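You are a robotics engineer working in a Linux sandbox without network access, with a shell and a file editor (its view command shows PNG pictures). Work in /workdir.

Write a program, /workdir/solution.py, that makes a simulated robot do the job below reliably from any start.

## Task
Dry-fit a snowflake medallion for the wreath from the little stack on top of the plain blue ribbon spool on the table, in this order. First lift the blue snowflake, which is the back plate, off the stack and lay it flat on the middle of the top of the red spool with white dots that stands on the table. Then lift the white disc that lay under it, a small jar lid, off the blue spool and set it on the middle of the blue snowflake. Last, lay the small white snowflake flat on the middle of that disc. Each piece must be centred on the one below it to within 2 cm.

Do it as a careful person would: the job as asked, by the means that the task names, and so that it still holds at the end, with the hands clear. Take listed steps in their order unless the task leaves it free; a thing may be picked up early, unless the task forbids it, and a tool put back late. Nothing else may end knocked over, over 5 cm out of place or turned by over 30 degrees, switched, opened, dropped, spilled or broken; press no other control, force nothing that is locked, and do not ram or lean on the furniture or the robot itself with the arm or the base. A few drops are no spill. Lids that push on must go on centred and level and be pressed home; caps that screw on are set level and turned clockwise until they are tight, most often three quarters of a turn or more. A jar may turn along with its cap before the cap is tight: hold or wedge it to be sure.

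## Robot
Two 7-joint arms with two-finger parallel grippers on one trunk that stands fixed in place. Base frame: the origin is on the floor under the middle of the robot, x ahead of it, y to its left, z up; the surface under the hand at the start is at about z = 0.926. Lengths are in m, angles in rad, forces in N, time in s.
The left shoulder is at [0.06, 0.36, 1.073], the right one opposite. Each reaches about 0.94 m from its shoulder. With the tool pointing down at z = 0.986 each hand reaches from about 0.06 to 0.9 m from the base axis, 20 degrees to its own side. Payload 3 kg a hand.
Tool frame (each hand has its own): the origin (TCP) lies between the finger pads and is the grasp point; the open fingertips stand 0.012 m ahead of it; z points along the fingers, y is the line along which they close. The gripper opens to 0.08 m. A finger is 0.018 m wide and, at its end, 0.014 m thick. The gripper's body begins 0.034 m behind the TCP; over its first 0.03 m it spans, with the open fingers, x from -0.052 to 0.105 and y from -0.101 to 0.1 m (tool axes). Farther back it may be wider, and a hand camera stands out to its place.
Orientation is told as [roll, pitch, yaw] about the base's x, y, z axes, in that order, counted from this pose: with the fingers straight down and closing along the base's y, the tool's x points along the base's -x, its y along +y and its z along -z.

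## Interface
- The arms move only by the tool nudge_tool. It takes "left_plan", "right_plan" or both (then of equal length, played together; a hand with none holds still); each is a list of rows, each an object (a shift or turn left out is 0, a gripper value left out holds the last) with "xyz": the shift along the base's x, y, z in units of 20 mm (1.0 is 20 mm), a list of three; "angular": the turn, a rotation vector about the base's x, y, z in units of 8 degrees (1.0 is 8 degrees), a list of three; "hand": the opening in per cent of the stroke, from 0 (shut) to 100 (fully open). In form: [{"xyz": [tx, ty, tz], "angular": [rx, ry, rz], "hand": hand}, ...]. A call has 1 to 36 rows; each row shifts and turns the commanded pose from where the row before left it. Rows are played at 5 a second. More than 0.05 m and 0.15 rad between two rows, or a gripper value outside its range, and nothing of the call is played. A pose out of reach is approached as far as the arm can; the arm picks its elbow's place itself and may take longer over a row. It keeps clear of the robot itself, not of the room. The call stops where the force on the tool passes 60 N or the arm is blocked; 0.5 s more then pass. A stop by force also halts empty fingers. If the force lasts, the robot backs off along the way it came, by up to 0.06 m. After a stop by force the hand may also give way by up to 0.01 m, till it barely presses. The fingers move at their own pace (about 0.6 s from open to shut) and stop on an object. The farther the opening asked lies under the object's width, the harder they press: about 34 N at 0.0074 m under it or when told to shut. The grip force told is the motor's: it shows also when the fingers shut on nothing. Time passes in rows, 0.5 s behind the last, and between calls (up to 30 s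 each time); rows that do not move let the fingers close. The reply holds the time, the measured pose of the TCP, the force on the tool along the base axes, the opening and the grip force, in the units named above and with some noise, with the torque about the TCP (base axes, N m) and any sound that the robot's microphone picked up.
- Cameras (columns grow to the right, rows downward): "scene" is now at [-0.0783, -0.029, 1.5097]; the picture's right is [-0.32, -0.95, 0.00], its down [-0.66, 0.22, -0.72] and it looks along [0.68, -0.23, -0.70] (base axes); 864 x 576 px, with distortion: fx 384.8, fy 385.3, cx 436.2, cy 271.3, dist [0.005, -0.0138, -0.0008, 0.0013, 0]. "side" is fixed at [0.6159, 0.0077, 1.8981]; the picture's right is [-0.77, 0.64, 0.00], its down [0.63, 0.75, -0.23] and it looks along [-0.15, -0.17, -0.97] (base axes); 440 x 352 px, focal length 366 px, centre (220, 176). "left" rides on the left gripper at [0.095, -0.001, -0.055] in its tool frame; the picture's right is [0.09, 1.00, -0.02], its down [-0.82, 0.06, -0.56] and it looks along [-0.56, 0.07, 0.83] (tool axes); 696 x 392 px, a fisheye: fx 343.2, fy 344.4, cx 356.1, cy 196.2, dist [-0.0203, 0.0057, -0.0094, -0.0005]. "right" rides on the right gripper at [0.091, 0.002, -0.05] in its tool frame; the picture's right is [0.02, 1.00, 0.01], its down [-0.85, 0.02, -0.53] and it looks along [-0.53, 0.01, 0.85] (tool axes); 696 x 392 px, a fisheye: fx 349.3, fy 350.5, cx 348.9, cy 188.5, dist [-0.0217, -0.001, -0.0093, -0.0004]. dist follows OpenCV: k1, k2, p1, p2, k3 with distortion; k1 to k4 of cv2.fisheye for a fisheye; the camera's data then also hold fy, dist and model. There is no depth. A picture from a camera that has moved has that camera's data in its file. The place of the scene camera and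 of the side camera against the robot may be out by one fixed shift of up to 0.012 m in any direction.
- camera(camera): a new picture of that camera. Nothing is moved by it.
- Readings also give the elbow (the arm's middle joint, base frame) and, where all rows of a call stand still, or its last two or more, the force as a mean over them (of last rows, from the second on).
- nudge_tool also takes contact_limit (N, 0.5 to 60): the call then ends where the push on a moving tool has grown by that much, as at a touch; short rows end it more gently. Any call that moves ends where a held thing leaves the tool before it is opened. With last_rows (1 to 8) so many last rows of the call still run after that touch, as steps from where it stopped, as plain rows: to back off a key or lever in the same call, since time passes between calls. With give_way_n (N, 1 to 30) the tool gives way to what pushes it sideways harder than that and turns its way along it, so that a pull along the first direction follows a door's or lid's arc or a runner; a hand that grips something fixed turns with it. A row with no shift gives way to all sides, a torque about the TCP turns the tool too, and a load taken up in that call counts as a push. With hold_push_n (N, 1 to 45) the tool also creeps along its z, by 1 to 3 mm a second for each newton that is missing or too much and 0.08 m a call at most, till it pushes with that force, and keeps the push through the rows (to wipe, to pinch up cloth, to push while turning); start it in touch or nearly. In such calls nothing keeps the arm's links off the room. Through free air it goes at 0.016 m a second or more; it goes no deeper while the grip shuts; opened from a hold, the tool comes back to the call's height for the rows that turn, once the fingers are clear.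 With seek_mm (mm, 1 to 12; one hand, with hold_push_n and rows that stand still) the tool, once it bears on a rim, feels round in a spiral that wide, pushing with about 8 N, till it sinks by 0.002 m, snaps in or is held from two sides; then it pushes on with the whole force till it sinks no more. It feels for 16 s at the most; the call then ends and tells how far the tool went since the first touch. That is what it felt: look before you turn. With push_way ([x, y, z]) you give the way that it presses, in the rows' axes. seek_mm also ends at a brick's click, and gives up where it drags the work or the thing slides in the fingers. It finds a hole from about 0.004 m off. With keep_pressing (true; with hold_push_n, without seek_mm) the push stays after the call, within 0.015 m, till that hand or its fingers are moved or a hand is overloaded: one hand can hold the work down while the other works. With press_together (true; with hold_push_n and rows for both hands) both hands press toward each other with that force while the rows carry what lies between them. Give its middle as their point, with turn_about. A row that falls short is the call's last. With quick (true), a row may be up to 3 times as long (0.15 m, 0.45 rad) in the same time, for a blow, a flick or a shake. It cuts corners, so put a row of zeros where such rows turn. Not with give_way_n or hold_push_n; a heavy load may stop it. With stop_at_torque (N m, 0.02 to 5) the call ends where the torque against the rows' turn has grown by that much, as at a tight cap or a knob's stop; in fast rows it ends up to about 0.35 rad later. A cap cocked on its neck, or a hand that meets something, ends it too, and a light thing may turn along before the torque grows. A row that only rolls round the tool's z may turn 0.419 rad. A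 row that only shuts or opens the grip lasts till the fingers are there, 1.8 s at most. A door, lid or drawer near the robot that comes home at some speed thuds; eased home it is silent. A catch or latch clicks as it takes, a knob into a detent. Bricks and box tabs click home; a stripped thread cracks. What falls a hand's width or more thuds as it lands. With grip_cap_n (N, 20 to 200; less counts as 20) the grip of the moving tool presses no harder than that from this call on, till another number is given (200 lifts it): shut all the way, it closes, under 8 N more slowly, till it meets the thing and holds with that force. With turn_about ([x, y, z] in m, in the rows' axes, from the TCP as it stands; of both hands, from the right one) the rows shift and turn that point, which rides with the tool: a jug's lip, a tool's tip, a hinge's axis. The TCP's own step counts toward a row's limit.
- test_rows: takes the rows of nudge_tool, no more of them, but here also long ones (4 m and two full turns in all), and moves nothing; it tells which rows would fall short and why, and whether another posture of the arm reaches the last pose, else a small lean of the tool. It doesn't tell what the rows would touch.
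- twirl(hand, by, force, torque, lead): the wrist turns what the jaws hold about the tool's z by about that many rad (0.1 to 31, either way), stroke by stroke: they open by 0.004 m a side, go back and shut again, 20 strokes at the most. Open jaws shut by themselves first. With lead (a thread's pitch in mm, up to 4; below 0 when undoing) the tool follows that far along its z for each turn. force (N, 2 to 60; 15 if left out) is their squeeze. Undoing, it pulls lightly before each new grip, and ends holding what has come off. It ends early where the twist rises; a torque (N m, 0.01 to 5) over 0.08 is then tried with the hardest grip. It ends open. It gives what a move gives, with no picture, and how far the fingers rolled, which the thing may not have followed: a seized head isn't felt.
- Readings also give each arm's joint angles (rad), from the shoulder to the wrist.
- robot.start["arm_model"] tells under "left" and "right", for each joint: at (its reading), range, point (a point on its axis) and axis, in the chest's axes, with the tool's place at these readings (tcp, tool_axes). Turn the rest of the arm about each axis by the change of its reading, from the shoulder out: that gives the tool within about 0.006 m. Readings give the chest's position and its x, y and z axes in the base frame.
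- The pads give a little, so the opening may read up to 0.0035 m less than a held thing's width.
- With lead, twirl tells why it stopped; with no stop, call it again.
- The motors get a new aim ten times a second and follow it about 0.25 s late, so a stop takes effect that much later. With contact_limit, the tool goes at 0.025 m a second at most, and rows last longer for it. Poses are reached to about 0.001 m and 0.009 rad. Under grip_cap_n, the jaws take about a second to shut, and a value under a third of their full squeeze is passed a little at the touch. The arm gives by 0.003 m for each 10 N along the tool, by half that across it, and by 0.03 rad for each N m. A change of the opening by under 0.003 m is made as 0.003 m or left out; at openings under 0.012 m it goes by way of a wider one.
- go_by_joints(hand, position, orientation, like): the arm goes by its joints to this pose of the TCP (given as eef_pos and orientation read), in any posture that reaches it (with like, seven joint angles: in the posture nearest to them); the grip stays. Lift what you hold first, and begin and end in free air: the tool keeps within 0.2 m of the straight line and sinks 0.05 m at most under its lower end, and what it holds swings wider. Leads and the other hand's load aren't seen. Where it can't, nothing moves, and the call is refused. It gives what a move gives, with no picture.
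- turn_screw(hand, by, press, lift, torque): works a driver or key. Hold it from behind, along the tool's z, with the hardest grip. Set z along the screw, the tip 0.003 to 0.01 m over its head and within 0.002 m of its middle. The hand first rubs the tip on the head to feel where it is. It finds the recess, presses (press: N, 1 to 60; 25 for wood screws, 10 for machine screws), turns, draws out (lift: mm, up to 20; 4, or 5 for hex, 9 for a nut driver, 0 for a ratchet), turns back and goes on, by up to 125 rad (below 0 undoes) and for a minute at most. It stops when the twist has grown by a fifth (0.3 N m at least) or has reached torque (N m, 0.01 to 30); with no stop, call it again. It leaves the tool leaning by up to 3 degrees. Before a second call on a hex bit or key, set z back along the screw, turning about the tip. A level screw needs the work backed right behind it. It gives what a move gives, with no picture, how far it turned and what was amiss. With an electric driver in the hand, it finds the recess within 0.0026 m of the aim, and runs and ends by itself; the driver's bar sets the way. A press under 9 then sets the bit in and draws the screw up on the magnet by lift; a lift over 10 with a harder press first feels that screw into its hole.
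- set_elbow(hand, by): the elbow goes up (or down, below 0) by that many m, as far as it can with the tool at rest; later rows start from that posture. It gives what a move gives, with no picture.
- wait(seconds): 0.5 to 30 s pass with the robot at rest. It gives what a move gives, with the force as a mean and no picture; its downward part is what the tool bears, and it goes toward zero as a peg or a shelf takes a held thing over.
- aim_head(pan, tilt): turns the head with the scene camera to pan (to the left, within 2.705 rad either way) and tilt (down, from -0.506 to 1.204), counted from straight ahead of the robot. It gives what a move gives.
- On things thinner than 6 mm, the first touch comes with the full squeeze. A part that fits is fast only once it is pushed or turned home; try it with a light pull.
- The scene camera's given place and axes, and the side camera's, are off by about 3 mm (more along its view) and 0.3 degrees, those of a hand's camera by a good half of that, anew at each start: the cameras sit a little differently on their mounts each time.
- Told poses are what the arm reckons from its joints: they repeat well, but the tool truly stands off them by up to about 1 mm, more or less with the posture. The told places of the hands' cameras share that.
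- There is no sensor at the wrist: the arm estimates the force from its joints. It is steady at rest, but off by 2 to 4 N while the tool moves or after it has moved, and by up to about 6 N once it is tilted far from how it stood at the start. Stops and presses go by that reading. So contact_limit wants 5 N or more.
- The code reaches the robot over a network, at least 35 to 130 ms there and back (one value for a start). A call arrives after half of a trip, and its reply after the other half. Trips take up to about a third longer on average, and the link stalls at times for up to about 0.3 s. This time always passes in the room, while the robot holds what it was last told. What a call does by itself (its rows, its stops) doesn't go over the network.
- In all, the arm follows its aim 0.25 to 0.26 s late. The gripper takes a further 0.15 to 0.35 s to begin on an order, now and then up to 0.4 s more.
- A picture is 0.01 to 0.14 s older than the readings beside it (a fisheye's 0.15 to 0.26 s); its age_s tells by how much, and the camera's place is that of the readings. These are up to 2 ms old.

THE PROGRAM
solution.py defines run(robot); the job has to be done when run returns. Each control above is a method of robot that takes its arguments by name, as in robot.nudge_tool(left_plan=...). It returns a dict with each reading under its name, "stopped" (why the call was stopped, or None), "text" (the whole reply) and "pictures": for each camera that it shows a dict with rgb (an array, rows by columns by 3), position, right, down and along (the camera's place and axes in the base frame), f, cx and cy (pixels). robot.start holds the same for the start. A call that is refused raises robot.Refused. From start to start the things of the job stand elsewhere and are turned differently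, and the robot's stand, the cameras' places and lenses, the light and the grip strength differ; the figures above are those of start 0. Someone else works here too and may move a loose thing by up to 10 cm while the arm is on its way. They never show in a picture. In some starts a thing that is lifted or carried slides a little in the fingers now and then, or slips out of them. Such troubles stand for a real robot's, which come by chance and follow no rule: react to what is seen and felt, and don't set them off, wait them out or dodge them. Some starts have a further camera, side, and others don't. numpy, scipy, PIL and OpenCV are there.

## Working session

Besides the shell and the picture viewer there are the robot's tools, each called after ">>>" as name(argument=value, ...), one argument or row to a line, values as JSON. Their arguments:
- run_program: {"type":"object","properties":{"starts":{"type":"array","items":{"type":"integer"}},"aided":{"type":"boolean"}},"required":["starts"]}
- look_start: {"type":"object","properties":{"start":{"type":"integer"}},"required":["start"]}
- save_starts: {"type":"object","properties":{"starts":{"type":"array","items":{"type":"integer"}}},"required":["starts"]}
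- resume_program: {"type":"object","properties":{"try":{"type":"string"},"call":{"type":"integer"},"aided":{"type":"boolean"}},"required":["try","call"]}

Start 0 reads:
time_s: 0.0
left_eef_pos: [0.543, 0.1445, 1.1904]
left_orientation: [-0.002, 0.003, -0.004]
left_ft_force: [0.0, 0.0, 0.0]
left_wrist_torque: [0.0, 0.0, 0.0]
left_opening: 0.0799
left_grip_force: 0.1
left_joint angles: [0.318, -0.106, 0.096, 1.885, 0.012, 1.367, 0.407]
left_elbow: [0.1028, 0.337, 1.3961]
right_eef_pos: [0.567, -0.3206, 1.2447]
right_orientation: [0.0, 0.0, 0.0]
right_ft_force: [0.0, 0.0, 0.0]
right_wrist_torque: [0.0, 0.0, 0.0]
right_opening: 0.0799
right_grip_force: 0.1
right_joint angles: [0.019, -0.159, 0.052, 1.805, 0.009, 1.497, 0.072]
right_elbow: [0.091, -0.3552, 1.3981]
chest position: [-0.0, -0.0, 1.073]
chest axes: [[1.0, 0.0, 0.0], [0.0, 1.0, 0.0], [0.0, 0.0, 1.0]]
head pan, tilt: [-0.326, 0.773]
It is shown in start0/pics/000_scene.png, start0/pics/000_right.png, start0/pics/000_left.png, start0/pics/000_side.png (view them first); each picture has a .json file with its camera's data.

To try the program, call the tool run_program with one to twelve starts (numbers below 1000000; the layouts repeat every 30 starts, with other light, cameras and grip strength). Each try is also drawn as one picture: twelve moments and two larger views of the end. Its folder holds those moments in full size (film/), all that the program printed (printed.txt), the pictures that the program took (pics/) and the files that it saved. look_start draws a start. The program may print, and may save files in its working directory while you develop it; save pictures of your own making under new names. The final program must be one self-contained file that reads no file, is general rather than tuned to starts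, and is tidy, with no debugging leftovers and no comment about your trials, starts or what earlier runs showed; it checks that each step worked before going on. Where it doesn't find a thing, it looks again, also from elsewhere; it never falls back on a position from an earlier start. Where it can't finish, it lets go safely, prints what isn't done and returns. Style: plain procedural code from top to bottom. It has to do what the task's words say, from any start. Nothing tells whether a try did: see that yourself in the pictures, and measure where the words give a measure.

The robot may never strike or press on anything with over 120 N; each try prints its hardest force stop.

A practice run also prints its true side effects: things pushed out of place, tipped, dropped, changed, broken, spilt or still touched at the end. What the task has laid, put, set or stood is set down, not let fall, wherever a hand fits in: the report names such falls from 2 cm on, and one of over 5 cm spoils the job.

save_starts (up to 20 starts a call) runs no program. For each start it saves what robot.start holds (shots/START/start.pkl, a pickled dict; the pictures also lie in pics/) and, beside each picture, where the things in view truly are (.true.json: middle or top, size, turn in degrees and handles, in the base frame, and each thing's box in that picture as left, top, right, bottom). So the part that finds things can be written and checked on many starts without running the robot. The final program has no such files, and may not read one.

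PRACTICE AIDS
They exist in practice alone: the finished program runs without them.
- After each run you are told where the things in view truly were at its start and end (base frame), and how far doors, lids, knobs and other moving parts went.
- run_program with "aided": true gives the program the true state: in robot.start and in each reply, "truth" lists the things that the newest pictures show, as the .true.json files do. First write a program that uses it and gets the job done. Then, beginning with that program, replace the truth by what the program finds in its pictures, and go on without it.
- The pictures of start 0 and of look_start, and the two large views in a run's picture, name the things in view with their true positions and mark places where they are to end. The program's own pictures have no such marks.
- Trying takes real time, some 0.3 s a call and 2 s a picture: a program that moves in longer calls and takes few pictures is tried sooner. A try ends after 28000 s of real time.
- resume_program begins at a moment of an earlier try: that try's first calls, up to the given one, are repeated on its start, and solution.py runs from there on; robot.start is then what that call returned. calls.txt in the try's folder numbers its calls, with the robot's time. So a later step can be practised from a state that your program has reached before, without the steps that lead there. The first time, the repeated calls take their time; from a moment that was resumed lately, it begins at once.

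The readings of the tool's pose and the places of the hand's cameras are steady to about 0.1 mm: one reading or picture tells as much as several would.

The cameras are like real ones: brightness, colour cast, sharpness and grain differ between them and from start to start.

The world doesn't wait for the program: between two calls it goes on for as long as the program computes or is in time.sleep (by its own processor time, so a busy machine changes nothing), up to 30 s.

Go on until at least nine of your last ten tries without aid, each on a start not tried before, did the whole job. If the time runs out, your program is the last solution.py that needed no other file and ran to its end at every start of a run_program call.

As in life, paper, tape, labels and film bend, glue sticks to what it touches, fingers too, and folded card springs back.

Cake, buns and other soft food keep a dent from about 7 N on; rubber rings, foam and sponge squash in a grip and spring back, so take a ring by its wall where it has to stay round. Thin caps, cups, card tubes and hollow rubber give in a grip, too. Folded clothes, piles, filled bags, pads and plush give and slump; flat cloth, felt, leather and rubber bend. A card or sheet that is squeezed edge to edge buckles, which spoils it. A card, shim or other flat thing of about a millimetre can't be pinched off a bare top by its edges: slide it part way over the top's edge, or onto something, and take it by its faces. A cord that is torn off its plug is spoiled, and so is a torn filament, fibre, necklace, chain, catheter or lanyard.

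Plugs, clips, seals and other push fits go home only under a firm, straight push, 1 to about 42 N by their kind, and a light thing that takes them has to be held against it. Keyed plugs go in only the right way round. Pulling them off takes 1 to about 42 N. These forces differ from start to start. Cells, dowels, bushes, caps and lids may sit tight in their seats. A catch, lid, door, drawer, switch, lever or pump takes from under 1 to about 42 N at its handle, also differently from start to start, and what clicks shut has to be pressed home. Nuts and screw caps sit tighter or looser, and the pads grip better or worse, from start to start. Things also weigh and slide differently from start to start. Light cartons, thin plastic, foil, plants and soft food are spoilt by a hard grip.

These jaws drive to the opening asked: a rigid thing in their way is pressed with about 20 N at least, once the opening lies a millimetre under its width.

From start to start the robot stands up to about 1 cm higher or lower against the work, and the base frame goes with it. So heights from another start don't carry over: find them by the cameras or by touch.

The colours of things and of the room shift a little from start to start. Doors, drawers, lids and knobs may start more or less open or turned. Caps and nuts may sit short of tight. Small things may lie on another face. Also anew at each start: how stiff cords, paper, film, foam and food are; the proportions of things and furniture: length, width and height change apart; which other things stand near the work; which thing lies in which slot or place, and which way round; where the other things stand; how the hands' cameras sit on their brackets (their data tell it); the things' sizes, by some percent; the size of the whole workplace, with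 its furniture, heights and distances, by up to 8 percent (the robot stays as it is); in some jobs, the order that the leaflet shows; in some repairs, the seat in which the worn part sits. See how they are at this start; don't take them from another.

```bash
cd /workdir; ls -laR . | head -50; cat start0/pics/*.json
```

```text
.:
total 16
drwxr-xr-x  4 agent agent 4096 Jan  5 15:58 .
drwxr-xr-x 22 root  root  4096 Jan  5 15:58 ..
drwxr-xr-x  2 agent agent 4096 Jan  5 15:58 pics
drwxr-xr-x  3 agent agent 4096 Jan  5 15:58 start0

./pics:
total 8
drwxr-xr-x 2 agent agent 4096 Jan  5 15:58 .
drwxr-xr-x 4 agent agent 4096 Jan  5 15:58 ..

./start0:
total 12
drwxr-xr-x 3 agent agent 4096 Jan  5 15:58 .
drwxr-xr-x 4 agent agent 4096 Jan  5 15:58 ..
drwxr-xr-x 2 agent agent 4096 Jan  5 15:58 pics

./start0/pics:
total 1664
drwxr-xr-x 2 agent agent   4096 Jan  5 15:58 .
drwxr-xr-x 3 agent agent   4096 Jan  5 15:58 ..
-rw-r--r-- 1 agent agent    275 Jan  1  1970 000_left.json
-rw-r--r-- 1 agent agent 416366 Jan  1  1970 000_left.png
-rw-r--r-- 1 agent agent    278 Jan  1  1970 000_right.json
-rw-r--r-- 1 agent agent 361907 Jan  1  1970 000_right.png
-rw-r--r-- 1 agent agent    276 Jan  1  1970 000_scene.json
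-rw-r--r-- 1 agent agent 636961 Jan  1  1970 000_scene.png
-rw-r--r-- 1 agent agent    198 Jan  1  1970 000_side.json
-rw-r--r-- 1 agent agent 256328 Jan  1  1970 000_side.png
{"position": [0.4493, 0.1425, 1.2472], "right": [-0.0823, 0.9965, 0.0186], "down": [0.8279, 0.0579, 0.558], "along": [0.5549, 0.0613, -0.8297], "f": 343.2, "cx": 356.1, "cy": 196.2, "fy": 344.4, "dist": [-0.0203, 0.0057, -0.0094, -0.0005], "model": "fisheye", "age_s": 0.182}{"position": [0.4758, -0.3183, 1.2956], "right": [-0.0223, 0.9997, -0.0079], "down": [0.8476, 0.0231, 0.5302], "along": [0.5302, 0.0051, -0.8478], "f": 349.3, "cx": 348.9, "cy": 188.5, "fy": 350.5, "dist": [-0.0217, -0.001, -0.0093, -0.0004], "model": "fisheye", "age_s": 0.201}{"position": [-0.0783, -0.029, 1.5097], "right": [-0.32, -0.9474, 0.0], "down": [-0.6616, 0.2235, -0.7158], "along": [0.6781, -0.2291, -0.6983], "f": 384.8, "cx": 436.2, "cy": 271.3, "fy": 385.3, "dist": [0.005, -0.0138, -0.0008, 0.0013, 0], "model": "radial", "age_s": 0.021}{"position": [0.6159, 0.0077, 1.8981], "right": [-0.7655, 0.6434, 0.0], "down": [0.6268, 0.7458, -0.2256], "along": [-0.1451, -0.1727, -0.9742], "f": 365.5, "cx": 220.0, "cy": 176.0, "age_s": 0.023}
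```

View /workdir/start0/pics/000_scene.png

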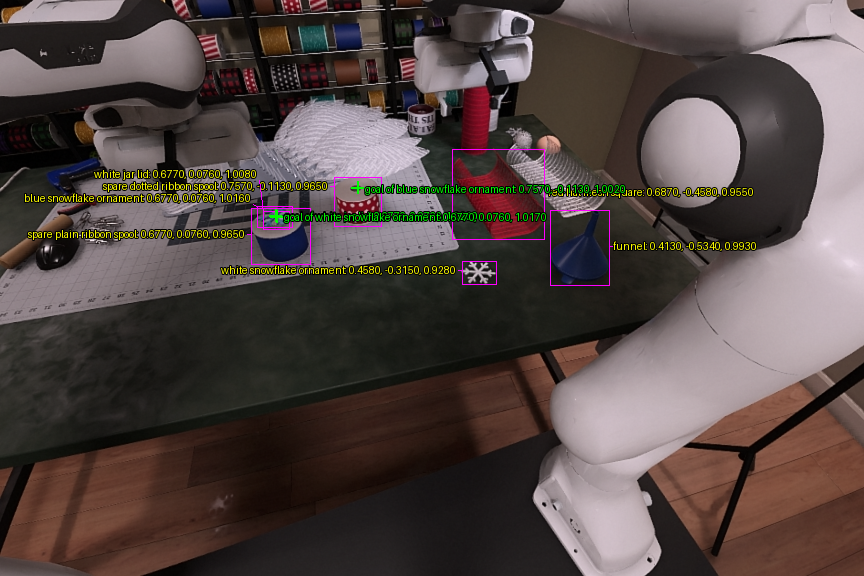

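View /workdir/start0/pics/000_right.png

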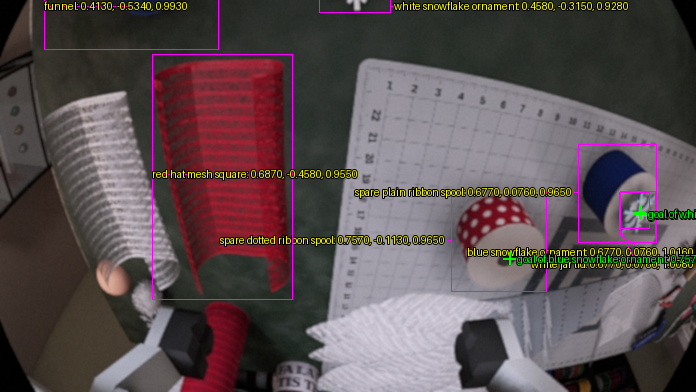

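View /workdir/start0/pics/000_left.png

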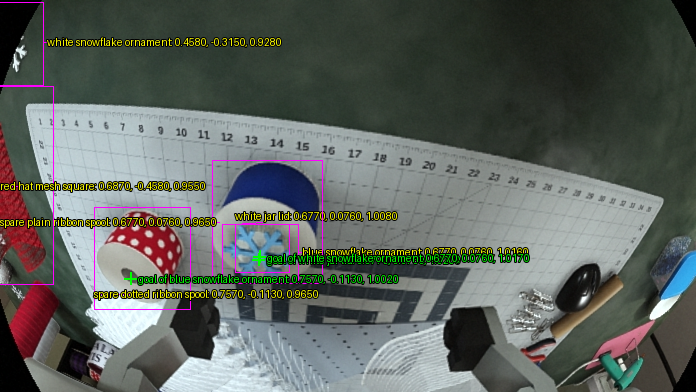

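View /workdir/start0/pics/000_side.png

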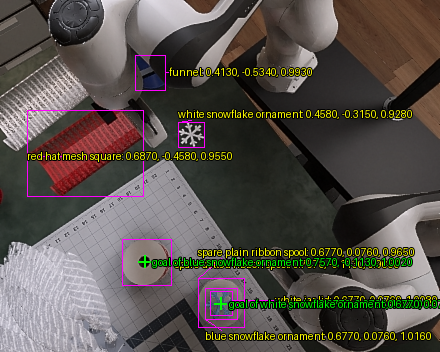

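>>> save_starts(
  starts=[0,1,2,3,4,5,6,7,8,9,10,11,12,13,14,15,16,17,18,19],
)

```text
shots/0: start.pkl, pics/000_scene.true.json, pics/000_right.true.json, pics/000_left.true.json, pics/000_side.true.json
shots/1: start.pkl, pics/000_scene.true.json, pics/000_right.true.json, pics/000_left.true.json, pics/000_side.true.json
shots/2: start.pkl, pics/000_scene.true.json, pics/000_right.true.json, pics/000_left.true.json, pics/000_side.true.json
shots/3: start.pkl, pics/000_scene.true.json, pics/000_right.true.json, pics/000_left.true.json, pics/000_side.true.json
shots/4: start.pkl, pics/000_scene.true.json, pics/000_right.true.json, pics/000_left.true.json, pics/000_side.true.json
shots/5: start.pkl, pics/000_scene.true.json, pics/000_right.true.json, pics/000_left.true.json, pics/000_side.true.json
shots/6: start.pkl, pics/000_scene.true.json, pics/000_right.true.json, pics/000_left.true.json, pics/000_side.true.json
shots/7: start.pkl, pics/000_scene.true.json, pics/000_right.true.json, pics/000_left.true.json, pics/000_side.true.json
shots/8: start.pkl, pics/000_scene.true.json, pics/000_right.true.json, pics/000_left.true.json, pics/000_side.true.json
shots/9: start.pkl, pics/000_scene.true.json, pics/000_right.true.json, pics/000_left.true.json, pics/000_side.true.json
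shots/10: start.pkl, pics/000_scene.true.json, pics/000_right.true.json, pics/000_left.true.json, pics/000_side.true.json
shots/11: start.pkl, pics/000_scene.true.json, pics/000_right.true.json, pics/000_left.true.json, pics/000_side.true.json
shots/12: start.pkl, pics/000_scene.true.json, pics/000_right.true.json, pics/000_left.true.json, pics/000_side.true.json
shots/13: start.pkl, pics/000_scene.true.json, pics/000_right.true.json, pics/000_left.true.json, pics/000_side.true.json
shots/14: start.pkl, pics/000_scene.true.json, pics/000_right.true.json, pics/000_left.true.json, pics/000_side.true.json
shots/15: start.pkl, pics/000_scene.true.json, pics/000_right.true.json, pics/000_left.true.json, pics/000_side.true.json
shots/16: start.pkl, pics/000_scene.true.json, pics/000_right.true.json, pics/000_left.true.json, pics/000_side.true.json
shots/17: start.pkl, pics/000_scene.true.json, pics/000_right.true.json, pics/000_left.true.json, pics/000_side.true.json
shots/18: start.pkl, pics/000_scene.true.json, pics/000_right.true.json, pics/000_left.true.json, pics/000_side.true.json
shots/19: start.pkl, pics/000_scene.true.json, pics/000_right.true.json, pics/000_left.true.json, pics/000_side.true.json
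```

```bash
cd /workdir; ls -R shots/0 shots/1; cat shots/0/pics/000_scene.true.json; echo; python3 -c "
import pickle
s=pickle.load(open('shots/0/start.pkl','rb'))
for k,v in s.items():
    if k=='pictures':
        for c,p in v.items(): print(c,{a:(b if a!='rgb' else b.shape) for a,b in p.items()})
    else: print(k,repr(v))
"; nproc; free -g; python3 -c "import cv2,scipy,numpy;print(cv2.__version__,scipy.__version__,numpy.__version__)"; pip list 2>/dev/null
```

```text
shots/0:
pics
start.pkl

shots/0/pics:
000_left.json
000_left.png
000_left.true.json
000_right.json
000_right.png
000_right.true.json
000_scene.json
000_scene.png
000_scene.true.json
000_side.json
000_side.png
000_side.true.json

shots/1:
pics
start.pkl

shots/1/pics:
000_left.json
000_left.png
000_left.true.json
000_right.json
000_right.png
000_right.true.json
000_scene.json
000_scene.png
000_scene.true.json
000_side.json
000_side.png
000_side.true.json
{"time_s": 0.0, "things": [{"name": "blue snowflake ornament", "centre": [0.677, 0.076, 1.016], "size": [0.073, 0.063, 0.004], "yaw": -95.0, "tilt": 0, "foot_top_z": [1.014, 1.019], "box": [257, 206, 292, 227]}, {"name": "spare dotted ribbon spool", "centre": [0.757, -0.113, 0.965], "size": [0.108, 0.108, 0.073], "yaw": -5.0, "tilt": 0, "foot_top_z": [0.928, 1.001], "box": [334, 177, 381, 226]}, {"name": "white jar lid", "centre": [0.677, 0.076, 1.008], "size": [0.051, 0.051, 0.013], "yaw": -95.0, "tilt": 0, "foot_top_z": [1.001, 1.014], "box": [263, 211, 289, 229]}, {"name": "white snowflake ornament", "centre": [0.458, -0.315, 0.928], "size": [0.073, 0.063, 0.004], "yaw": -175.0, "tilt": 0, "foot_top_z": [0.926, 0.93], "box": [462, 261, 496, 284]}, {"name": "spare plain ribbon spool", "centre": [0.677, 0.076, 0.965], "size": [0.108, 0.108, 0.073], "yaw":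 -95.0, "tilt": 0, "foot_top_z": [0.928, 1.001], "box": [251, 208, 310, 264]}, {"name": "red hat mesh square", "centre": [0.687, -0.458, 0.955], "corners": [[0.825, -0.528, 0.965], [0.83, -0.393, 0.961], [0.548, -0.383, 0.961], [0.544, -0.517, 0.965]], "top_z": 1.013, "own_corners": [[0.548, -0.404, 0.994], [0.545, -0.491, 1.01], [0.826, -0.507, 1.013], [0.829, -0.413, 0.995]], "lies_open": 0.54, "box": [452, 149, 544, 239]}, {"name": "funnel", "centre": [0.413, -0.534, 0.993], "size": [0.145, 0.124, 0.134], "yaw": 127.0, "tilt": 0, "foot_top_z": [0.926, 1.061], "box": [550, 210, 609, 285]}]}
stopped None
text 'time_s: 0.0\nleft_eef_pos: [0.543, 0.1445, 1.1904]\nleft_orientation: [-0.002, 0.003, -0.004]\nleft_ft_force: [0.0, 0.0, 0.0]\nleft_wrist_torque: [0.0, 0.0, 0.0]\nleft_opening: 0.0799\nleft_grip_force: 0.1\nleft_joint angles: [0.318, -0.106, 0.096, 1.885, 0.012, 1.367, 0.407]\nleft_elbow: [0.1028, 0.337, 1.3961]\nright_eef_pos: [0.567, -0.3206, 1.2447]\nright_orientation: [0.0, 0.0, 0.0]\nright_ft_force: [0.0, 0.0, 0.0]\nright_wrist_torque: [0.0, 0.0, 0.0]\nright_opening: 0.0799\nright_grip_force: 0.1\nright_joint angles: [0.019, -0.159, 0.052, 1.805, 0.009, 1.497, 0.072]\nright_elbow: [0.091, -0.3552, 1.3981]\nchest position: [-0.0, -0.0, 1.073]\nchest axes: [[1.0, 0.0, 0.0], [0.0, 1.0, 0.0], [0.0, 0.0, 1.0]]\nhead pan, tilt: [-0.326, 0.773]'
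time_s 0.0
left_eef_pos [0.543, 0.1445, 1.1904]
left_orientation [-0.002, 0.003, -0.004]
left_ft_force [0.0, 0.0, 0.0]
left_wrist_torque [0.0, 0.0, 0.0]
left_opening 0.0799
left_grip_force 0.1
left_joint angles [0.318, -0.106, 0.096, 1.885, 0.012, 1.367, 0.407]
left_elbow [0.1028, 0.337, 1.3961]
right_eef_pos [0.567, -0.3206, 1.2447]
right_orientation [0.0, 0.0, 0.0]
right_ft_force [0.0, 0.0, 0.0]
right_wrist_torque [0.0, 0.0, 0.0]
right_opening 0.0799
right_grip_force 0.1
right_joint angles [0.019, -0.159, 0.052, 1.805, 0.009, 1.497, 0.072]
right_elbow [0.091, -0.3552, 1.3981]
chest position [-0.0, -0.0, 1.073]
chest axes [[1.0, 0.0, 0.0], [0.0, 1.0, 0.0], [0.0, 0.0, 1.0]]
head pan, tilt [-0.326, 0.773]
scene {'position': array([-0.0783, -0.029 ,  1.5097]), 'right': array([-0.32  , -0.9474,  0.    ]), 'down': array([-0.6616,  0.2235, -0.7158]), 'along': array([ 0.6781, -0.2291, -0.6983]), 'f': 384.8, 'cx': 436.2, 'cy': 271.3, 'fy': 385.3, 'dist': array([ 0.005 , -0.0138, -0.0008,  0.0013,  0.    ]), 'model': 'radial', 'age_s': 0.021, 'rgb': (576, 864, 3)}
right {'position': array([ 0.4758, -0.3183,  1.2956]), 'right': array([-0.0223,  0.9997, -0.0079]), 'down': array([0.8476, 0.0231, 0.5302]), 'along': array([ 0.5302,  0.0051, -0.8478]), 'f': 349.3, 'cx': 348.9, 'cy': 188.5, 'fy': 350.5, 'dist': array([-0.0217, -0.001 , -0.0093, -0.0004]), 'model': 'fisheye', 'age_s': 0.201, 'rgb': (392, 696, 3)}
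left {'position': array([0.4493, 0.1425, 1.2472]), 'right': array([-0.0823,  0.9965,  0.0186]), 'down': array([0.8279, 0.0579, 0.558 ]), 'along': array([ 0.5549,  0.0613, -0.8297]), 'f': 343.2, 'cx': 356.1, 'cy': 196.2, 'fy': 344.4, 'dist': array([-0.0203,  0.0057, -0.0094, -0.0005]), 'model': 'fisheye', 'age_s': 0.182, 'rgb': (392, 696, 3)}
side {'position': array([0.6159, 0.0077, 1.8981]), 'right': array([-0.7655,  0.6434,  0.    ]), 'down': array([ 0.6268,  0.7458, -0.2256]), 'along': array([-0.1451, -0.1727, -0.9742]), 'f': 365.5, 'cx': 220.0, 'cy': 176.0, 'age_s': 0.023, 'rgb': (352, 440, 3)}
arm_model {'left': {'at': [0.31748, -0.10647, 0.09599, 1.88426, 0.01309, 1.36607, 0.40631], 'range': [[-2.86234, 2.86234], [-1.72788, 1.72788], [-2.86234, 2.86234], [0.10472, 3.03687], [-2.86234, 2.86234], [-0.57596, 3.12414], [-3.64774, 2.07694]], 'point': [[0.06, 0.36, 0.0], [0.06, 0.36, 0.0], [0.0281, 0.3705, 0.3142], [0.1032, 0.3375, 0.3229], [0.4629, 0.1799, 0.3246], [0.4629, 0.1799, 0.3246], [0.5433, 0.1446, 0.2174]], 'axis': [[0.0, 0.0, -1.0], [0.3121, 0.95, 0.0], [0.101, -0.0332, -0.9943], [0.4013, 0.9159, 0.0102], [-0.8972, 0.3908, 0.2059], [0.3988, 0.917, -0.0026], [0.0035, 0.0013, 1.0]], 'slides': [False, False, False, False, False, False, False], 'tcp': [0.5429, 0.1445, 0.1174], 'tool_axes': [[-1.0, 0.004, 0.0035], [0.004, 1.0, -0.0013], [-0.0035, -0.0013, -1.0]]}, 'right': {'at': [0.01955, -0.15865, 0.05236, 1.80397, 0.0082, 1.49679, 0.07156], 'range': [[-2.86234, 2.86234], [-1.72788, 1.72788], [-2.86234, 2.86234], [0.10472, 3.03687], [-2.86234, 2.86234], [-0.57596, 3.12414], [-3.64774, 2.07694]], 'point': [[0.06, -0.36, 0.0], [0.06, -0.36, 0.0], [0.0101, -0.361, 0.312], [0.0913, -0.3551, 0.325], [0.4794, -0.3269, 0.3787], [0.4794, -0.3269, 0.3787], [0.5671, -0.3207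, 0.2716]], 'axis': [[0.0, 0.0, 1.0], [-0.0196, 0.9998, 0.0], [-0.158, -0.0031, 0.9874], [-0.0712, 0.9974, -0.0083], [0.9947, 0.0704, -0.0746], [-0.0706, 0.9975, -0.0002], [-0.0007, -0.0002, -1.0]], 'slides': [False, False, False, False, False, False, False], 'tcp': [0.567, -0.3207, 0.1716], 'tool_axes': [[-1.0, 0.0008, 0.0007], [0.0008, 1.0, -0.0002], [-0.0007, -0.0002, -1.0]]}}
2
               total        used        free      shared  buff/cache   available
Mem:               3           0           3           0           0           3
Swap:              0           0           0
4.12.0 1.16.1 2.3.5
```

>>> save_starts(
  starts=[20,21,22,23,24,25,26,27,28,29,30,31,32,33,34,35,36,37,38,39],
)

```text
shots/20: start.pkl, pics/000_scene.true.json, pics/000_right.true.json, pics/000_left.true.json, pics/000_side.true.json
shots/21: start.pkl, pics/000_scene.true.json, pics/000_right.true.json, pics/000_left.true.json, pics/000_side.true.json
shots/22: start.pkl, pics/000_scene.true.json, pics/000_right.true.json, pics/000_left.true.json, pics/000_side.true.json
shots/23: start.pkl, pics/000_scene.true.json, pics/000_right.true.json, pics/000_left.true.json, pics/000_side.true.json
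shots/24: start.pkl, pics/000_scene.true.json, pics/000_right.true.json, pics/000_left.true.json, pics/000_side.true.json
shots/25: start.pkl, pics/000_scene.true.json, pics/000_right.true.json, pics/000_left.true.json, pics/000_side.true.json
shots/26: start.pkl, pics/000_scene.true.json, pics/000_right.true.json, pics/000_left.true.json, pics/000_side.true.json
shots/27: start.pkl, pics/000_scene.true.json, pics/000_right.true.json, pics/000_left.true.json, pics/000_side.true.json
shots/28: start.pkl, pics/000_scene.true.json, pics/000_right.true.json, pics/000_left.true.json, pics/000_side.true.json
shots/29: start.pkl, pics/000_scene.true.json, pics/000_right.true.json, pics/000_left.true.json, pics/000_side.true.json
shots/30: start.pkl, pics/000_scene.true.json, pics/000_right.true.json, pics/000_left.true.json, pics/000_side.true.json
shots/31: start.pkl, pics/000_scene.true.json, pics/000_right.true.json, pics/000_left.true.json, pics/000_side.true.json
shots/32: start.pkl, pics/000_scene.true.json, pics/000_right.true.json, pics/000_left.true.json, pics/000_side.true.json
shots/33: start.pkl, pics/000_scene.true.json, pics/000_right.true.json, pics/000_left.true.json, pics/000_side.true.json
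shots/34: start.pkl, pics/000_scene.true.json, pics/000_right.true.json, pics/000_left.true.json, pics/000_side.true.json
shots/35: start.pkl, pics/000_scene.true.json, pics/000_right.true.json, pics/000_left.true.json, pics/000_side.true.json
shots/36: start.pkl, pics/000_scene.true.json, pics/000_right.true.json, pics/000_left.true.json, pics/000_side.true.json
shots/37: start.pkl, pics/000_scene.true.json, pics/000_right.true.json, pics/000_left.true.json, pics/000_side.true.json
shots/38: start.pkl, pics/000_scene.true.json, pics/000_right.true.json, pics/000_left.true.json, pics/000_side.true.json
shots/39: start.pkl, pics/000_scene.true.json, pics/000_right.true.json, pics/000_left.true.json, pics/000_side.true.json
```

```bash
cd /workdir; cat > tr.py <<'E'
import json,glob,pickle
def truth(s):
    d={}
    for f in glob.glob(f'shots/{s}/pics/*.true.json'):
        for t in json.load(open(f))['things']: d[t['name']]=t
    return d
def start(s): return pickle.load(open(f'shots/{s}/start.pkl','rb'))
E
python3 -c "
from tr import *
for s in range(40):
    d=truth(s); st=start(s)
    print(s, st['left_eef_pos'],st['right_eef_pos'],st['head pan, tilt'],list(st['pictures']))
    for n,t in sorted(d.items()):
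        print('    ',n[:26].ljust(26),t['centre'],t.get('size'),t.get('yaw'),t.get('tilt'),t.get('foot_top_z'))
" > all.txt; head -120 all.txt
```

```text
0 [0.543, 0.1445, 1.1904] [0.567, -0.3206, 1.2447] [-0.326, 0.773] ['scene', 'right', 'left', 'side']
     blue snowflake ornament    [0.677, 0.076, 1.016] [0.073, 0.063, 0.004] -95.0 0 [1.014, 1.019]
     funnel                     [0.413, -0.534, 0.993] [0.145, 0.124, 0.134] 127.0 0 [0.926, 1.061]
     red hat mesh square        [0.687, -0.458, 0.955] None None None None
     spare dotted ribbon spool  [0.757, -0.113, 0.965] [0.108, 0.108, 0.073] -5.0 0 [0.928, 1.001]
     spare plain ribbon spool   [0.677, 0.076, 0.965] [0.108, 0.108, 0.073] -95.0 0 [0.928, 1.001]
     white jar lid              [0.677, 0.076, 1.008] [0.051, 0.051, 0.013] -95.0 0 [1.001, 1.014]
     white snowflake ornament   [0.458, -0.315, 0.928] [0.073, 0.063, 0.004] -175.0 0 [0.926, 0.93]
1 [0.6142, 0.3316, 1.1925] [0.5594, -0.1667, 1.2199] [-0.216, 0.771] ['scene', 'right', 'left', 'side']
     blue snowflake ornament    [0.648, 0.163, 1.036] [0.073, 0.063, 0.004] -86.0 0 [1.034, 1.039]
     cutting mat                [0.875, 0.285, 0.945] [0.993, 0.668, 0.002] -86.0 0 [0.943, 0.946]
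     left mouse button          [0.688, 0.654, 0.972] None None None None
     red hat mesh square        [0.738, -0.36, 0.972] None None None None
     scroll wheel               [0.68, 0.667, 0.968] None None None None
     spare dotted ribbon spool  [0.768, -0.022, 0.983] [0.107, 0.107, 0.075] 119.0 0 [0.946, 1.021]
     spare plain ribbon spool   [0.648, 0.163, 0.983] [0.107, 0.107, 0.075] -86.0 0 [0.946, 1.021]
     white jar lid              [0.648, 0.163, 1.028] [0.051, 0.051, 0.013] -86.0 0 [1.021, 1.034]
     white snowflake ornament   [0.427, 0.086, 0.946] [0.073, 0.063, 0.004] -128.0 0 [0.943, 0.948]
     wire clip                  [0.761, 0.622, 0.952] [0.066, 0.008, 0.012] 80.0 0 [0.946, 0.957]
     wire clip jaw              [0.748, 0.602, 0.952] None None None None
     zip tie                    [0.908, 0.186, 0.975] None None None None
2 [0.4937, 0.1842, 1.2369] [0.5593, -0.3951, 1.2789] [-0.091, 0.62] ['scene', 'right', 'left', 'side']
     blue snowflake ornament    [0.69, 0.026, 1.064] [0.072, 0.062, 0.004] -96.0 0 [1.062, 1.067]
     mesh square                [0.715, -0.684, 0.998] None None None None
     red hat mesh square        [0.691, -0.497, 0.998] None None None None
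     spare dotted ribbon spool  [0.642, -0.23, 1.01] [0.105, 0.105, 0.077] 52.0 0 [0.972, 1.049]
     spare plain ribbon spool   [0.69, 0.026, 1.01] [0.105, 0.105, 0.077] -96.0 0 [0.972, 1.049]
     white jar lid              [0.69, 0.026, 1.055] [0.05, 0.05, 0.014] -96.0 0 [1.049, 1.062]
     white mesh roll            [0.472, -0.458, 1.114] [0.079, 0.079, 0.287] -139.0 0 [0.97, 1.257]
     white snowflake ornament   [0.4, -0.281, 0.972] [0.072, 0.062, 0.004] -20.0 0 [0.97, 0.974]
3 [0.6085, 0.1821, 1.1004] [0.461, -0.2719, 1.0828] [-0.436, 0.614] ['scene', 'right', 'left', 'side']
     blue snowflake ornament    [0.692, -0.093, 0.821] [0.064, 0.056, 0.004] -94.0 16 [0.809, 0.833]
     cutting mat                [0.925, 0.079, 0.809] [0.882, 0.594, 0.002] -96.0 0 [0.808, 0.81]
     glue bottle                [0.569, 0.029, 0.891] [0.063, 0.04, 0.166] -110.0 0 [0.808, 0.974]
     left mouse button          [0.82, 0.43, 0.833] None None None None
     red hat mesh square        [0.703, -0.463, 0.834] None None None None
     red mesh roll              [0.424, -0.407, 0.935] [0.081, 0.081, 0.254] -48.0 0 [0.808, 1.062]
     right mouse button         [0.82, 0.456, 0.833] None None None None
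     scroll wheel               [0.815, 0.443, 0.83] None None None None
     spare dotted ribbon spool  [0.776, -0.16, 0.843] [0.095, 0.095, 0.064] 173.0 0 [0.81, 0.875]
     spare plain ribbon spool   [0.707, 0.008, 0.843] [0.095, 0.095, 0.064] -96.0 0 [0.81, 0.875]
     white jar lid              [0.699, -0.062, 0.816] [0.045, 0.045, 0.011] -96.0 0 [0.81, 0.822]
     white snowflake ornament   [0.512, -0.191, 0.81] [0.064, 0.056, 0.004] -99.0 0 [0.808, 0.812]
     wire clip                  [0.855, 0.376, 0.816] [0.058, 0.007, 0.01] 66.0 0 [0.81, 0.821]
     wire clip jaw              [0.864, 0.376, 0.816] None None None None
4 [0.6003, 0.3057, 1.1471] [0.5675, -0.2143, 1.207] [-0.236, 0.754] ['scene', 'right', 'left', 'side']
     blue snowflake ornament    [0.692, 0.133, 0.972] [0.07, 0.06, 0.004] -91.0 0 [0.97, 0.974]
     cutting mat                [0.92, 0.23, 0.887] [0.952, 0.641, 0.002] -91.0 0 [0.886, 0.888]
     glue bottle                [0.52, -0.269, 0.976] [0.068, 0.043, 0.179] -173.0 0 [0.886, 1.066]
     left mouse button          [0.772, 0.597, 0.913] None None None None
     red hat mesh square        [0.732, -0.374, 0.914] None None None None
     right mouse button         [0.77, 0.626, 0.913] None None None None
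     scroll wheel               [0.766, 0.611, 0.91] None None None None
     spare dotted ribbon spool  [0.728, -0.085, 0.923] [0.102, 0.102, 0.07] 168.0 0 [0.888, 0.958]
     spare plain ribbon spool   [0.692, 0.133, 0.923] [0.102, 0.102, 0.07] -91.0 0 [0.888, 0.958]
     white jar lid              [0.692, 0.133, 0.964] [0.049, 0.049, 0.012] -91.0 0 [0.958, 0.97]
     white snowflake ornament   [0.422, -0.126, 0.888] [0.07, 0.06, 0.004] 129.0 0 [0.886, 0.89]
     wire clip                  [0.841, 0.562, 0.894] [0.063, 0.008, 0.011] 74.0 0 [0.888, 0.9]
     wire clip jaw              [0.826, 0.544, 0.894] None None None None
5 [0.5216, 0.1803, 1.1168] [0.6324, -0.213, 1.2139] [-0.002, 0.572] ['scene', 'right', 'left', 'side']
     blue snowflake ornament    [0.694, 0.117, 0.968] [0.07, 0.061, 0.004] -89.0 0 [0.966, 0.97]
     glue bottle                [0.55, -0.378, 0.972] [0.068, 0.043, 0.181] 105.0 0 [0.881, 1.062]
     red hat mesh square        [0.756, -0.392, 0.909] None None None None
     spare dotted ribbon spool  [0.676, -0.128, 0.918] [0.103, 0.103, 0.07] -97.0 0 [0.883, 0.953]
     spare plain ribbon spool   [0.694, 0.117, 0.918] [0.103, 0.103, 0.07] -89.0 0 [0.883, 0.953]
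     white jar lid              [0.694, 0.117, 0.96] [0.049, 0.049, 0.012] -89.0 0 [0.953, 0.966]
     white snowflake ornament   [0.538, -0.244, 0.883] [0.07, 0.061, 0.004] 133.0 0 [0.881, 0.885]
6 [0.5195, 0.2375, 1.1258] [0.5851, -0.2398, 1.0688] [0.044, 0.899] ['scene', 'right', 'left', 'side']
     blue snowflake ornament    [0.665, 0.092, 0.918] [0.066, 0.057, 0.004] -90.0 0 [0.916, 0.92]
     funnel                     [0.482, -0.367, 0.898] [0.13, 0.111, 0.121] -111.0 0 [0.837, 0.958]
     left mouse button          [0.731, 0.533, 0.861] None None None None
     mesh petal                 [0.968, -0.176, 0.853] None None None None
     mesh square                [0.756, -0.553, 0.863] None None None None
     red hat mesh square        [0.716, -0.384, 0.863] None None None None
     spare dotted ribbon spool  [0.655, -0.187, 0.872] [0.097, 0.097, 0.066] -177.0 0 [0.839, 0.905]
     spare plain ribbon spool   [0.665, 0.092, 0.872] [0.097, 0.097, 0.066] -90.0 0 [0.839, 0.905]
     white jar lid              [0.665, 0.092, 0.911] [0.046, 0.046, 0.012] -90.0 0 [0.905, 0.916]
     white snowflake ornament   [0.36, -0.098, 0.839] [0.066, 0.057, 0.004] -152.0 0 [0.837, 0.841]
     wire clip                  [0.779, 0.462, 0.851] [0.059, 0.007, 0.011] -104.0 30 [0.841, 0.862]
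     wire clip jaw              [0.772, 0.461, 0.847] None None None None
7 [0.5429, 0.1578, 1.1886] [0.5453, -0.2962, 1.2025] [-0.337, 0.85] ['scene', 'right', 'left', 'side']
     blue snowflake ornament    [0.63, 0.038, 0.998] [0.071, 0.062, 0.004] -92.0 0 [0.996, 1.0]
     cutting mat                [0.864, 0.136, 0.911] [0.976, 0.657, 0.002] -92.0 0 [0.91, 0.912]
     mesh petal                 [0.878, -0.167, 0.938] None None None None
     red hat mesh square        [0.666, -0.482, 0.938] None None None None
     spare dotted ribbon spool  [0.714, -0.107, 0.948] [0.105, 0.105, 0.071] 46.0 0 [0.912, 0.984]
     spare plain ribbon spool   [0.63, 0.038, 0.948] [0.105, 0.105, 0.071] -92.0 0 [0.912, 0.984]
     white jar lid              [0.63, 0.038, 0.99] [0.05, 0.05, 0.013] -92.0 0 [0.984, 0.996]
     white snowflake ornament   [0.422, -0.274, 0.912] [0.071, 0.062, 0.004] -166.0 0 [0.91, 0.914]
     wire clip                  [0.77, 0.435, 0.924] [0.065, 0.008, 0.012] -105.0 15 [0.911, 0.938]
     wire clip jaw              [0.761, 0.433, 0.923] None None None None
     zip tie                    [0.886, 0.034, 0.941] None None None None
8 [0.5894, 0.2676, 1.2016] [0.5461, -0.1633, 1.2226] [0.108, 0.649] ['scene', 'right', 'left', 'side']
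     blue snowflake ornament    [0.67, 0.071, 1.004] [0.072, 0.062, 0.004] -90.0 0 [1.002, 1.006]
     cutting mat                [0.902, 0.178, 0.916] [0.984, 0.662, 0.002] -90.0 0 [0.915, 0.918]
     left mouse button          [0.739, 0.553, 0.942] None None None None
     red hat mesh square        [0.725, -0.451, 0.944] None None None None
     right mouse button         [0.736, 0.583, 0.942] None None None None
     scroll wheel               [0.732, 0.567, 0.939] None None None None
     spare dotted ribbon spool  [0.732, -0.074, 0.954] [0.106, 0.106, 0.072] -52.0 0 [0.918, 0.989]
     spare plain ribbon spool   [0.67, 0.071, 0.954] [0.106, 0.106, 0.072] -90.0 0 [0.918, 0.989]
     white jar lid              [0.67, 0.071, 0.996] [0.05, 0.05, 0.013] -90.0 0 [0.989, 1.002]
     white snowflake ornament   [0.483, -0.019, 0.918] [0.072, 0.062, 0.004] -41.0 0 [0.915, 0.92]
     wire clip                  [0.812, 0.518, 0.923] [0.065, 0.008, 0.012] 76.0 0 [0.918, 0.929]
     wire clip jaw              [0.821, 0.52, 0.923] None None None None
9 [0.556, 0.3032, 1.07] [0.579, -0.1505, 1.1538] [-0.3, 0.738] ['scene', 'right', 'left', 'side']
     blue snowflake ornament    [0.694, 0.135, 0.918] [0.066, 0.057, 0.004] -90.0 0 [0.916, 0.92]
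     cutting mat                [0.907, 0.234, 0.837] [0.902, 0.607, 0.002] -90.0 0 [0.836, 0.838]
     funnel                     [0.508, -0.335, 0.897] [0.131, 0.112, 0.121] 54.0 0 [0.836, 0.957]
     glue bottle                [0.522, 0.274, 0.921] [0.064, 0.041, 0.17] -91.0 0 [0.836, 1.006]
     left mouse button          [0.758, 0.578, 0.86] None None None None
     red hat mesh square        [0.746, -0.344, 0.862] None None None None
     right mouse button         [0.755, 0.604, 0.86] None None None None
     scroll wheel               [0.752, 0.591, 0.858] None None None None
     spare dotted ribbon spool  [0.761, -0.029, 0.871] [0.097, 0.097, 0.066] 3.0 0 [0.838, 0.904]
     spare plain ribbon spool   [0.694, 0.135, 0.871] [0.097, 0.097, 0.066] -90.0 0 [0.838, 0.904]
     white jar lid              [0.694, 0.135, 0.91] [0.046, 0.046, 0.012] -90.0 0 [0.904, 0.916]
     white snowflake ornament   [0.535, -0.127, 0.838] [0.066, 0.057, 0.004] -144.0 0 [0.836, 0.84]
     wire clip                  [0.801, 0.527, 0.843] [0.06, 0.008, 0.011] 73.0 0 [0.838, 0.849]
     wire clip jaw              [0.81, 0.528, 0.843] None None None None
```

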